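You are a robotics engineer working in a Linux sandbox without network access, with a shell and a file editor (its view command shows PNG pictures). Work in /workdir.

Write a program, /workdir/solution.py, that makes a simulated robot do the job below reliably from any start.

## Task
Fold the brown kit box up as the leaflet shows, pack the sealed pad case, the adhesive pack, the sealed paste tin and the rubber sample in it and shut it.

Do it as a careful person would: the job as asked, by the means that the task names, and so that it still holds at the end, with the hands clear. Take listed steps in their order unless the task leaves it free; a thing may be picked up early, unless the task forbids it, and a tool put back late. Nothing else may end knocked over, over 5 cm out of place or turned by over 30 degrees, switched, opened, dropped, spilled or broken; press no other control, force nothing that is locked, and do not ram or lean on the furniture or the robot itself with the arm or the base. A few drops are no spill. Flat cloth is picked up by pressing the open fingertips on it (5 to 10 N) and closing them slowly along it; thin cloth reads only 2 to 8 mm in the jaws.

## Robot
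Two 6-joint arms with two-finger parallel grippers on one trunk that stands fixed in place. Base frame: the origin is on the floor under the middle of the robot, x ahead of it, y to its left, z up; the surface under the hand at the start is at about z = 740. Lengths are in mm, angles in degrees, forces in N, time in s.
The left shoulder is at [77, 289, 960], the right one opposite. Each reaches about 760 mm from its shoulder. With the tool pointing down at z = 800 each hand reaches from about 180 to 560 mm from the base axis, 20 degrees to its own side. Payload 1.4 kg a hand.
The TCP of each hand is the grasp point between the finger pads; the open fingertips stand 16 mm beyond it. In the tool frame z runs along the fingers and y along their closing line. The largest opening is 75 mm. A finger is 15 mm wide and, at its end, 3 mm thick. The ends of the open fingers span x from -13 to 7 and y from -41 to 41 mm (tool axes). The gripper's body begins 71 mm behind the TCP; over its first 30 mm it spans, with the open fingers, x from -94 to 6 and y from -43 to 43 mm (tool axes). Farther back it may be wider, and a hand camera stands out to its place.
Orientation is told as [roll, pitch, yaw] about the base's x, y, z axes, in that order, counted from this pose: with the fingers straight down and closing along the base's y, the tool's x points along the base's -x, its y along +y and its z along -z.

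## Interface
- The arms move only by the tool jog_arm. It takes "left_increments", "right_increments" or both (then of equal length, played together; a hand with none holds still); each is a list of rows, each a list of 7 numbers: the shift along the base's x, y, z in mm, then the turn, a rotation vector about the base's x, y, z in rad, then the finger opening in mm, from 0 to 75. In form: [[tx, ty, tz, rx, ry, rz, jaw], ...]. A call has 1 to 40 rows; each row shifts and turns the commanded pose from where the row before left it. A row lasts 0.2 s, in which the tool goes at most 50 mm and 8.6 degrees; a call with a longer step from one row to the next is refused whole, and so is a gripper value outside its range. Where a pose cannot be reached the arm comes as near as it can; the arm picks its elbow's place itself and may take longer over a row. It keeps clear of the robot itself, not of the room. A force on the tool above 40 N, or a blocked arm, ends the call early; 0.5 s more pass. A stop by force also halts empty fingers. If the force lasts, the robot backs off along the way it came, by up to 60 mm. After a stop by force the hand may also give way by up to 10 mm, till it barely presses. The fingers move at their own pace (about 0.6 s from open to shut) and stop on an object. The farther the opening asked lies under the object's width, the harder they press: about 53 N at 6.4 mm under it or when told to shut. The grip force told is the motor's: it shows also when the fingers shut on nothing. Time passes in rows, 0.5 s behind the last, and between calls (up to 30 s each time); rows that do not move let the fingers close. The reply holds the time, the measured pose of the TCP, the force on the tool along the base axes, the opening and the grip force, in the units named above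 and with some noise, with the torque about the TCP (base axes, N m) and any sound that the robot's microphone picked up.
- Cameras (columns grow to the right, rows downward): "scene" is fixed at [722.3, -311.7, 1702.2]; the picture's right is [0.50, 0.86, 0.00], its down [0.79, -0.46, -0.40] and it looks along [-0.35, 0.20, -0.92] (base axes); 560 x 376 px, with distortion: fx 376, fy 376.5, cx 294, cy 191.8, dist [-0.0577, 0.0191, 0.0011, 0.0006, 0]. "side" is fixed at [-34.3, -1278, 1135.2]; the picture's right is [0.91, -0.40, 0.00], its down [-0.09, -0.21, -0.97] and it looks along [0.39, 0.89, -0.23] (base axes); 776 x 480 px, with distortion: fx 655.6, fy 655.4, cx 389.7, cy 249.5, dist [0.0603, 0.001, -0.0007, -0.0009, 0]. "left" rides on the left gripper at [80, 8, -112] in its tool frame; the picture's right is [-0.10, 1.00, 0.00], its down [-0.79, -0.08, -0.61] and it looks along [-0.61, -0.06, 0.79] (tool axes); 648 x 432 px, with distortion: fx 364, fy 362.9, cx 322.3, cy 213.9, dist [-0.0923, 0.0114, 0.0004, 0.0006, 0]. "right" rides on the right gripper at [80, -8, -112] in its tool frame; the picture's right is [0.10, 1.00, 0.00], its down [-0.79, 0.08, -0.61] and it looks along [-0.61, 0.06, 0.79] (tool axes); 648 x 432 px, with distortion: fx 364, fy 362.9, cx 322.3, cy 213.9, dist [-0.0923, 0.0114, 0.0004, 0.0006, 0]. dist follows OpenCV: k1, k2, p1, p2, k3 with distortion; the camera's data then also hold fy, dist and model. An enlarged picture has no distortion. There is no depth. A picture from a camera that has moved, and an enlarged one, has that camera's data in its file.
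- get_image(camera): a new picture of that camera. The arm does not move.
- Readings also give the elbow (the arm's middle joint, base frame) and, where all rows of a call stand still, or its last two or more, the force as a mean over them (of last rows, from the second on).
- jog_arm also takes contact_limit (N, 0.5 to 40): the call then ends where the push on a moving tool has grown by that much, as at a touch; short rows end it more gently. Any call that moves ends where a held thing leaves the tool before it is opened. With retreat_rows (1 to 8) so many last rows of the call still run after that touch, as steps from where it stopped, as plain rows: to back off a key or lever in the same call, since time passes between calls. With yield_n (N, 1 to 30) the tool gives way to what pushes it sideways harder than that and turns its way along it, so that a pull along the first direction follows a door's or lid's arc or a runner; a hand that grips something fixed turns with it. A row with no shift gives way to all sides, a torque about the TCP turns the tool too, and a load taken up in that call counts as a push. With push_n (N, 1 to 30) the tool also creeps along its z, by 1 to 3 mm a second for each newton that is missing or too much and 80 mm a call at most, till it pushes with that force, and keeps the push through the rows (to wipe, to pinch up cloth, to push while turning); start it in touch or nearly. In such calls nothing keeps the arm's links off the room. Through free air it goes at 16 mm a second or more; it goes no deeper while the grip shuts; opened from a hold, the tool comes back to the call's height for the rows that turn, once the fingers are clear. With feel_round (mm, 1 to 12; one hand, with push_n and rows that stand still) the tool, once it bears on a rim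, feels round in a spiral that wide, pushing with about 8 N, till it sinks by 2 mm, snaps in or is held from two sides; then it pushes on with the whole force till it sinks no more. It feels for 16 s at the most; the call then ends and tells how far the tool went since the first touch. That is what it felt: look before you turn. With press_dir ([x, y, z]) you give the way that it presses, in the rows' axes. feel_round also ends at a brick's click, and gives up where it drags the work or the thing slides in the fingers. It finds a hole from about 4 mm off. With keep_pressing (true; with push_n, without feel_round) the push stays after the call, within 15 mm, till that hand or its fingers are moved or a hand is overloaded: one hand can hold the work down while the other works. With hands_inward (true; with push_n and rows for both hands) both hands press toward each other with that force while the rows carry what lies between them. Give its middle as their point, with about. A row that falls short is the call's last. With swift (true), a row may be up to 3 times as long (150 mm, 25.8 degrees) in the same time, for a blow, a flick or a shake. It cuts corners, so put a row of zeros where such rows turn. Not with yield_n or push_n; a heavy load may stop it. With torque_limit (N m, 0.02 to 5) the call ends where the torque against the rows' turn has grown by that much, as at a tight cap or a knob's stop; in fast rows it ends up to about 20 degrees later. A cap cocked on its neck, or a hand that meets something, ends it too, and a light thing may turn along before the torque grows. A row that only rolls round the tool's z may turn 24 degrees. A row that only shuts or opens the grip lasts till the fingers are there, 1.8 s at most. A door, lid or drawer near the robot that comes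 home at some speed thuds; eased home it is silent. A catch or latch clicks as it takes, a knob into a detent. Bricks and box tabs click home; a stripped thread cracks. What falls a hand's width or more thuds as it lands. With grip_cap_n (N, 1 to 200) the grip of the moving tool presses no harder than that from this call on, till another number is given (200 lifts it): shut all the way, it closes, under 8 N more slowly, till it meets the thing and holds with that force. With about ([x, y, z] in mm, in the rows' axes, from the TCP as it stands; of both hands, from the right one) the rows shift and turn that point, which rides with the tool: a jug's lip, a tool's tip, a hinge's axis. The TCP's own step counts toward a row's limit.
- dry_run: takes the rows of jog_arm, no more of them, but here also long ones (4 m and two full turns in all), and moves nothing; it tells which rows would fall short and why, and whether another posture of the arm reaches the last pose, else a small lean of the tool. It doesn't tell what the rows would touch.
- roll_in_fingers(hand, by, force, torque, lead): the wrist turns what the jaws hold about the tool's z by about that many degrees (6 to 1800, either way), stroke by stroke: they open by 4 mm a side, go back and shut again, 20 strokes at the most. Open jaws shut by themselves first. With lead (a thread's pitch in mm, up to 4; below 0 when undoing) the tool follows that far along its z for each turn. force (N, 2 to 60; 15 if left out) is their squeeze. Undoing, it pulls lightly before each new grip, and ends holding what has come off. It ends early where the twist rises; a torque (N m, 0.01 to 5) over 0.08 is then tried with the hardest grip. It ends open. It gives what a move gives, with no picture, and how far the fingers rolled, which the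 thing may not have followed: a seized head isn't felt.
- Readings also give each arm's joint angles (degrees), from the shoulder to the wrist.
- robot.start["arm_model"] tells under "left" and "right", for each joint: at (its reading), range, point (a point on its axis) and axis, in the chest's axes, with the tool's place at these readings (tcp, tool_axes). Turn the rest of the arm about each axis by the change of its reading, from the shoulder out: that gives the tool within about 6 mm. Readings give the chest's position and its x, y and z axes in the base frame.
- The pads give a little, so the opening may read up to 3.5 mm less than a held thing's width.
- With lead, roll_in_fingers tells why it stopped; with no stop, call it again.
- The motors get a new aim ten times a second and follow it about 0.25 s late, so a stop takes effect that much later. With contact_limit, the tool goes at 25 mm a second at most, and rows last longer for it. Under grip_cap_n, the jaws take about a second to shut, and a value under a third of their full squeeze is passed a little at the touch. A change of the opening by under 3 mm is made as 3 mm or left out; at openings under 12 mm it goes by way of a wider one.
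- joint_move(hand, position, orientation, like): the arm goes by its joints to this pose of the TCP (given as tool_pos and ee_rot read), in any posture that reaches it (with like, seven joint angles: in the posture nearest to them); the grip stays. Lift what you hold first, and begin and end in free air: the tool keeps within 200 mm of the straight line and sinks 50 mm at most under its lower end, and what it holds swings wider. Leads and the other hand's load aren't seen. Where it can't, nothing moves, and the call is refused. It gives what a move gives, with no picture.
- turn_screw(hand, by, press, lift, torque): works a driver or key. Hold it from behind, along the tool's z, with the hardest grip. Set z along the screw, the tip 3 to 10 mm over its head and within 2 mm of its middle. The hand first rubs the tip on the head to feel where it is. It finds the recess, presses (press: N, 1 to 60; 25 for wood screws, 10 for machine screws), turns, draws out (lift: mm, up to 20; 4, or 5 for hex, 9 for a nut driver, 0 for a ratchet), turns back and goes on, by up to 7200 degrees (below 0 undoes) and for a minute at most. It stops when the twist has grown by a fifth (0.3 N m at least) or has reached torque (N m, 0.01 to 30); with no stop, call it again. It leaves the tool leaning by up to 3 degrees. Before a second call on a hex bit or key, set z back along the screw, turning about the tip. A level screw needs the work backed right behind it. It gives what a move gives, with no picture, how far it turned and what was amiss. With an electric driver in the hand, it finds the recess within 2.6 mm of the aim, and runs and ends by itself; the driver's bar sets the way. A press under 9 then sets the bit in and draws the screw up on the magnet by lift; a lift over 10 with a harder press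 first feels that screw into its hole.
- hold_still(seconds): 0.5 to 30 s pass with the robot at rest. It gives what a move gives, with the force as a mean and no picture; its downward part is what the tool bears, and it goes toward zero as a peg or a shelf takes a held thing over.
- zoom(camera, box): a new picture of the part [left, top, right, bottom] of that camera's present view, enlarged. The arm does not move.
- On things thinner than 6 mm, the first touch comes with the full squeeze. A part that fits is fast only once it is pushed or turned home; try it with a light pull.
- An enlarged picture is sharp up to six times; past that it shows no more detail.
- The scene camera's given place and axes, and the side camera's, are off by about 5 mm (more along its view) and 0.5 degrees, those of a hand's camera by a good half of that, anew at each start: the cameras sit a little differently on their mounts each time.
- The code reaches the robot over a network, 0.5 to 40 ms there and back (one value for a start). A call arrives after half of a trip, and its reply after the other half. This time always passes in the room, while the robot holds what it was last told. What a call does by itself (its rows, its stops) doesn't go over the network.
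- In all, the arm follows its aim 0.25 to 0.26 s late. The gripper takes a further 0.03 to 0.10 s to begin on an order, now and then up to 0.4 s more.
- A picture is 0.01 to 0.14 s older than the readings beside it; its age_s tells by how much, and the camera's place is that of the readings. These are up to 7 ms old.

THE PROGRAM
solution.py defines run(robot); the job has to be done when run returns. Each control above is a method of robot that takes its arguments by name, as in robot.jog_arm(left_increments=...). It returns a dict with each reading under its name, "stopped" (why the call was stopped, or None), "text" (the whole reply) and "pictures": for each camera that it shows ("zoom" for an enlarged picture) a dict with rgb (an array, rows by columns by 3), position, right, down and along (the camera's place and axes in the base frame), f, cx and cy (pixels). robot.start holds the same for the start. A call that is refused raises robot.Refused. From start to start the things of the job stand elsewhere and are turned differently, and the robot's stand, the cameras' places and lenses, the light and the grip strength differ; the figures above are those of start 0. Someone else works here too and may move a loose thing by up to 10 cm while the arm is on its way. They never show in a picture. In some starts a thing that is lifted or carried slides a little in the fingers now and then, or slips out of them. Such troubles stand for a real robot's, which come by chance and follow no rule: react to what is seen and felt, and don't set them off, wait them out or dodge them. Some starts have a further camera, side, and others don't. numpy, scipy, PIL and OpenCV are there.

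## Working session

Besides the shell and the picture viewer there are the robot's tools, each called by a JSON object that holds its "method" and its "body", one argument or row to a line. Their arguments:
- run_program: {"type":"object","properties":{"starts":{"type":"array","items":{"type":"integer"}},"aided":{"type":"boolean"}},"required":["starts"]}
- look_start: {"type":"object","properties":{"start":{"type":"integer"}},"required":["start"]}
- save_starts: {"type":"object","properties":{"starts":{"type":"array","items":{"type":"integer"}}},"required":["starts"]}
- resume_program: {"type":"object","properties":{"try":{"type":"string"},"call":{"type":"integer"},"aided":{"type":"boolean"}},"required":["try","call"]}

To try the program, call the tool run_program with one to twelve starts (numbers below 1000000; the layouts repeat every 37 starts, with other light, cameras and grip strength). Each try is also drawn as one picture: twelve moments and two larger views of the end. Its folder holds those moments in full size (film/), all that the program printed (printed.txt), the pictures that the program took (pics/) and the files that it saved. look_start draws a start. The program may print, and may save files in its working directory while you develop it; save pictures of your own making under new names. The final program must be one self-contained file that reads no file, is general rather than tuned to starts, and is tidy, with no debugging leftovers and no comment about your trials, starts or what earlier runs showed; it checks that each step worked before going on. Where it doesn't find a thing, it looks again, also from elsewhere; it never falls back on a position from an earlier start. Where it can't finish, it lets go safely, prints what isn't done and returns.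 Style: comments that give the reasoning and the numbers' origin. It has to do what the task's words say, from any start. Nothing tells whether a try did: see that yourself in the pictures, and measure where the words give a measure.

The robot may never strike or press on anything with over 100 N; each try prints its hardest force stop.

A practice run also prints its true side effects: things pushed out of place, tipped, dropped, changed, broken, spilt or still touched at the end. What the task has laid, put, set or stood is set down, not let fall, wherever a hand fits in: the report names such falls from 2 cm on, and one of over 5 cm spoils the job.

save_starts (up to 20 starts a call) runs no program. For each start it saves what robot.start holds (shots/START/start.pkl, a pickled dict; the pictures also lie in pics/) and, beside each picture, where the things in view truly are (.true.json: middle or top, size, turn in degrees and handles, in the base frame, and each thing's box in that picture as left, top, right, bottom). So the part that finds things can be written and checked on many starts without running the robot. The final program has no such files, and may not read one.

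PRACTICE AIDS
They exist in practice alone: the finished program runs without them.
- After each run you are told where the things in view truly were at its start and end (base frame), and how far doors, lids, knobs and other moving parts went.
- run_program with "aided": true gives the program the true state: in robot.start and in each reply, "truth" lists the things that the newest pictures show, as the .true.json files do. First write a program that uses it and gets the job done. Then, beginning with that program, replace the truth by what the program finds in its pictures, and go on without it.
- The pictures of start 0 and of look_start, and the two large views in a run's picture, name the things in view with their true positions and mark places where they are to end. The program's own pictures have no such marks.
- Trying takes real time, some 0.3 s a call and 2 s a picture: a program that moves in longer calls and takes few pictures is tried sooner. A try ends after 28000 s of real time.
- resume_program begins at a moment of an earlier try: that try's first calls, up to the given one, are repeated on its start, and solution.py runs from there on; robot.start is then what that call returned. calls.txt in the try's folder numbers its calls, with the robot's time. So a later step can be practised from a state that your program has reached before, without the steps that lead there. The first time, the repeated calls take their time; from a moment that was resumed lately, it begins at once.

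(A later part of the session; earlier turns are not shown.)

View /tmp/ends.png

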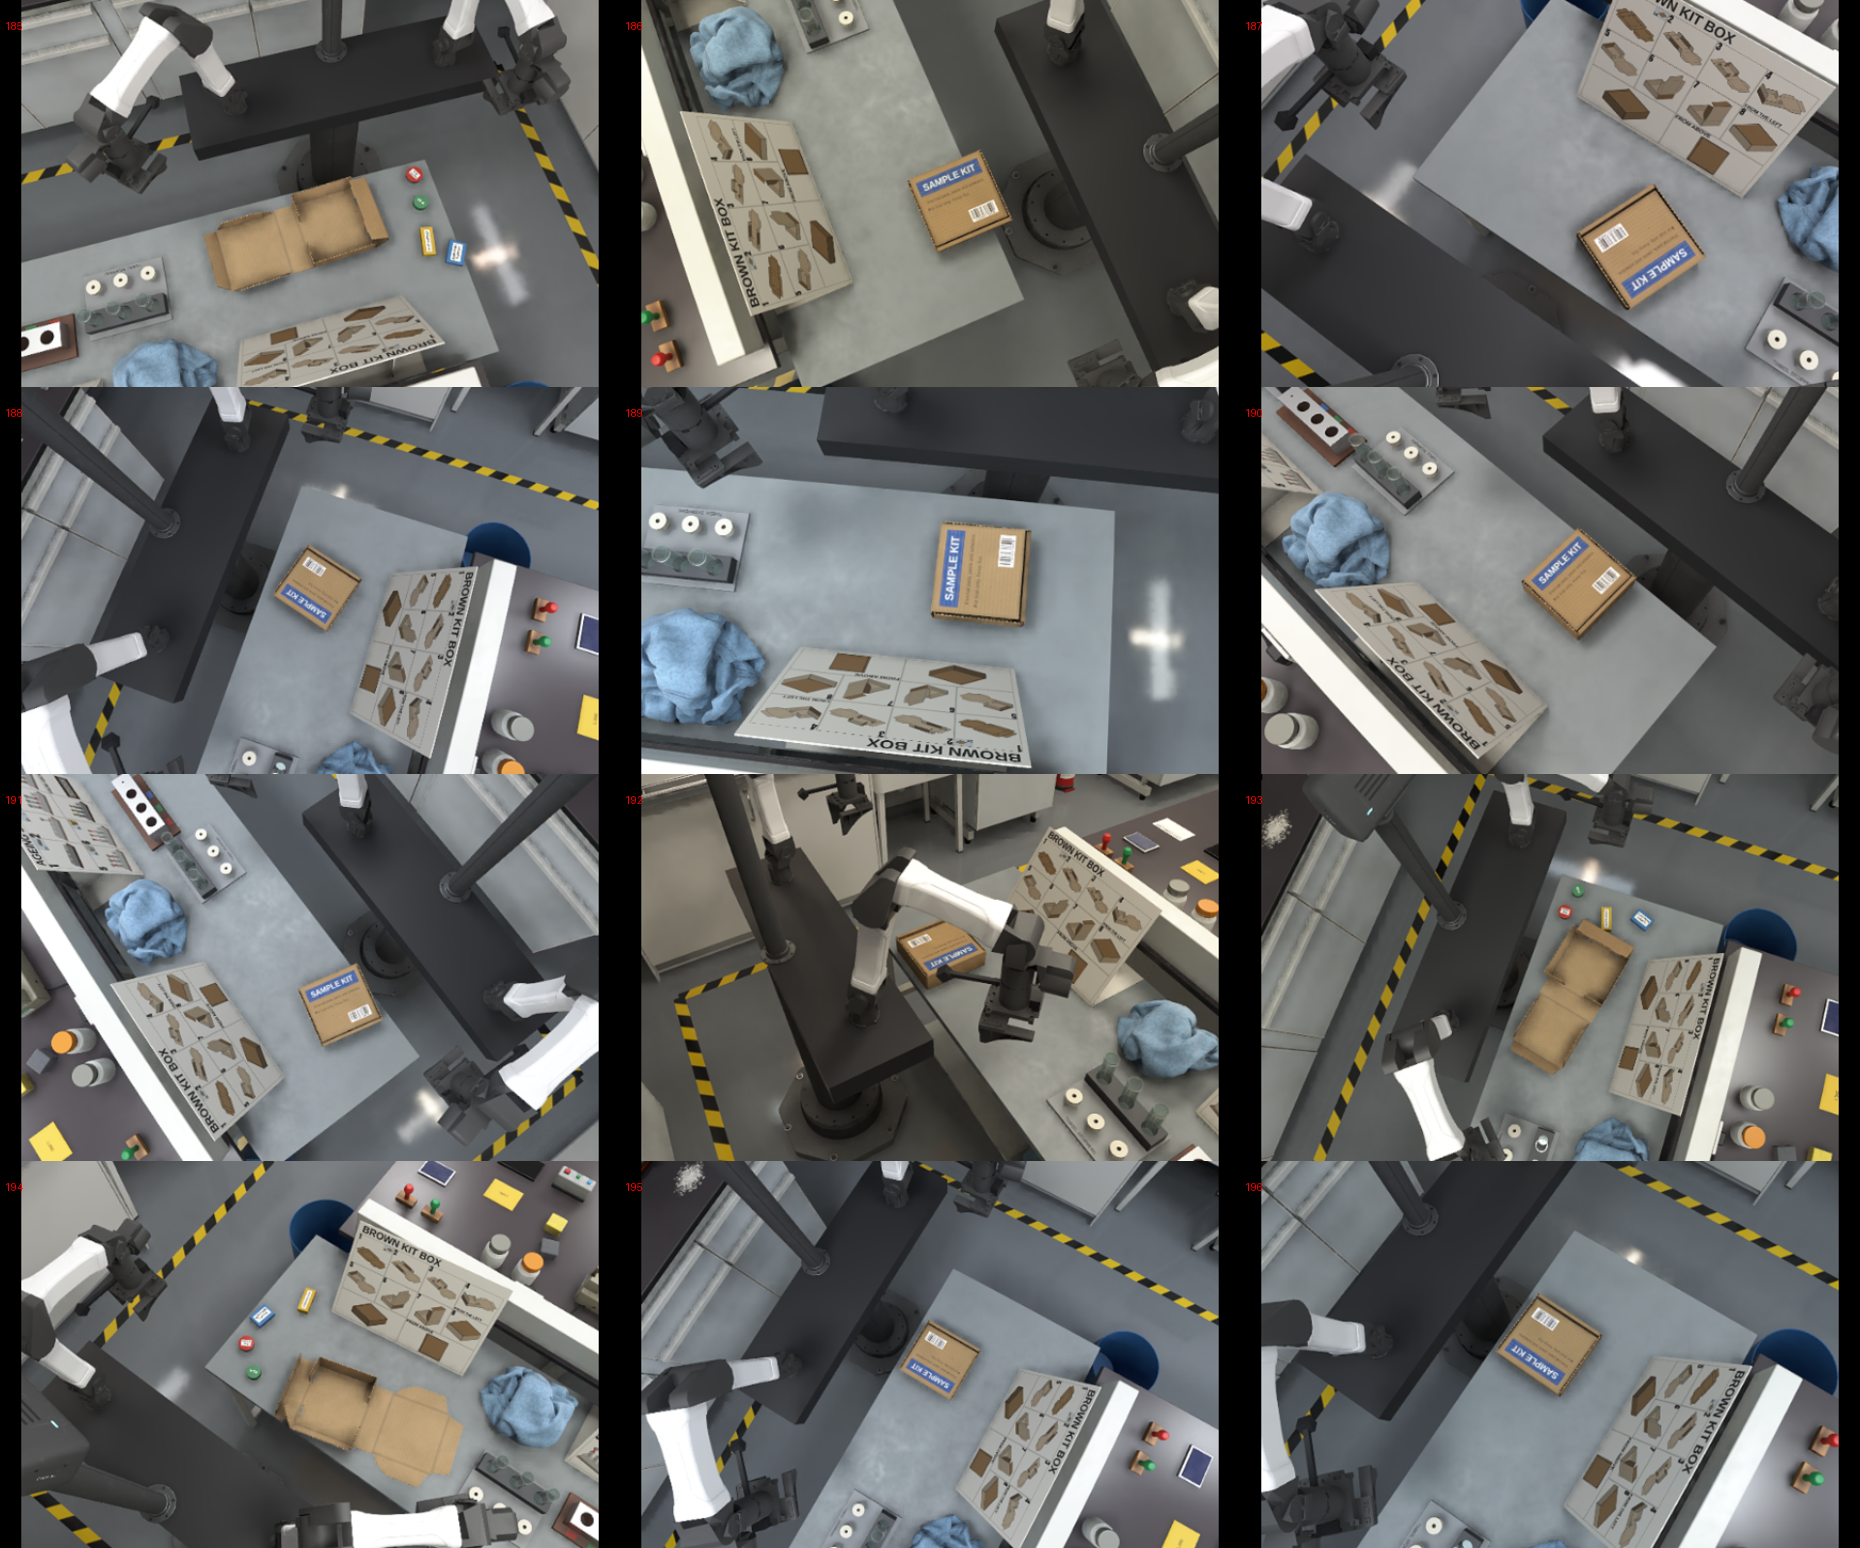

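```bash
cd /workdir; python3 - <<'E'
from PIL import Image, ImageDraw
import glob
c={186:(960,200),187:(1640,247),188:(320,588),189:(981,573),190:(1578,582),191:(340,1005),192:(942,955),195:(940,1360),196:(1550,1345)}
m=Image.new('RGB',(3*480,3*480))
for k,(s,(x,y)) in enumerate(c.items()):
    i=s-185; x=(x-(i%3)*620)*640/620; y=(y-(i//3)*387)*640/620
    im=Image.open(sorted(glob.glob(f'runs/114_start{s}/film/*.png'))[-1]).convert('RGB')
    t=im.crop((int(x-80),int(y-80),int(x+80),int(y+80))).resize((480,480),Image.LANCZOS)
    ImageDraw.Draw(t).text((5,5),str(s),fill=(255,0,0)); m.paste(t,((k%3)*480,(k//3)*480))
m.save('/tmp/lids.png')
E
cmp solution.py runs/114_start196/solution.py && echo "same file as in run 114"
grep -n -i -E "truth|open\(|pickle|imwrite|\.save\(|np\.load|start [0-9]+|run [0-9]+|debug|TODO" solution.py | head; python3 -m py_compile solution.py && echo compiles
```

```text
same file as in run 114
compiles
```

View /tmp/lids.png

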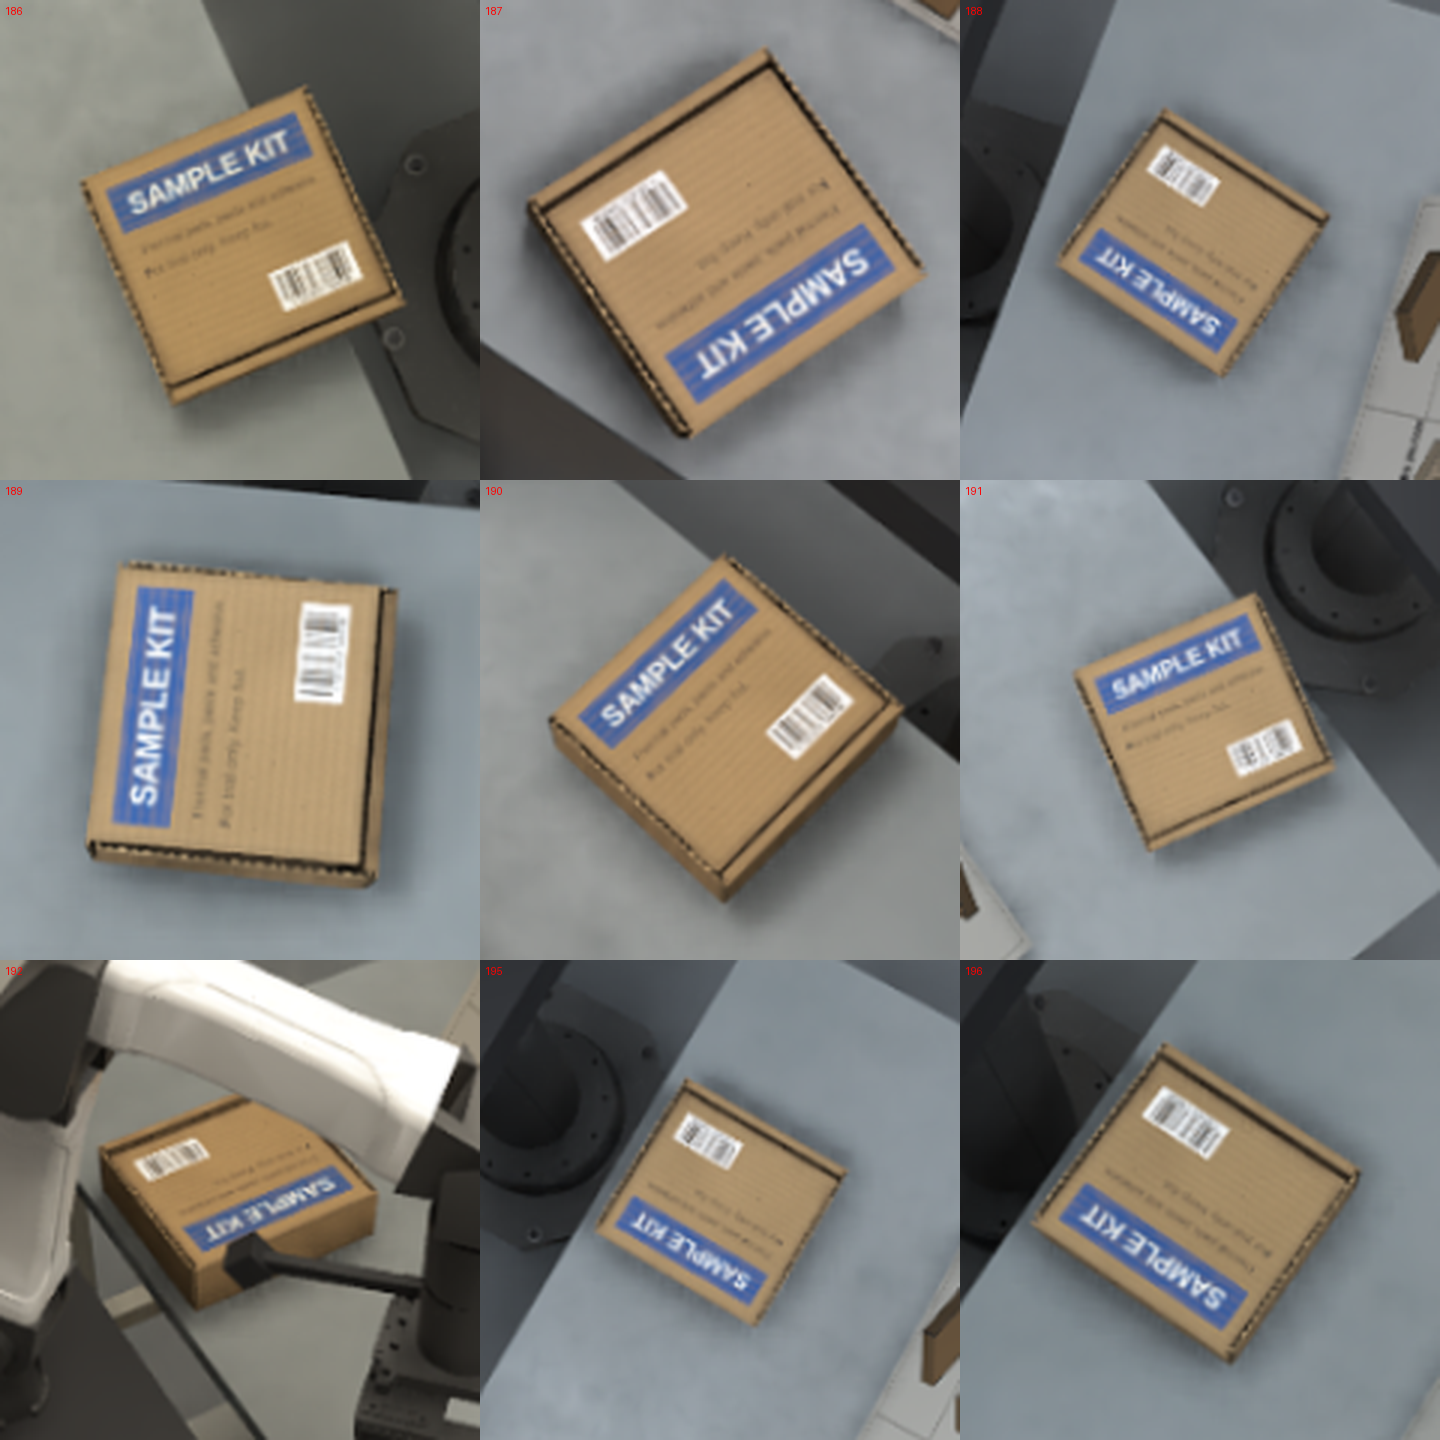

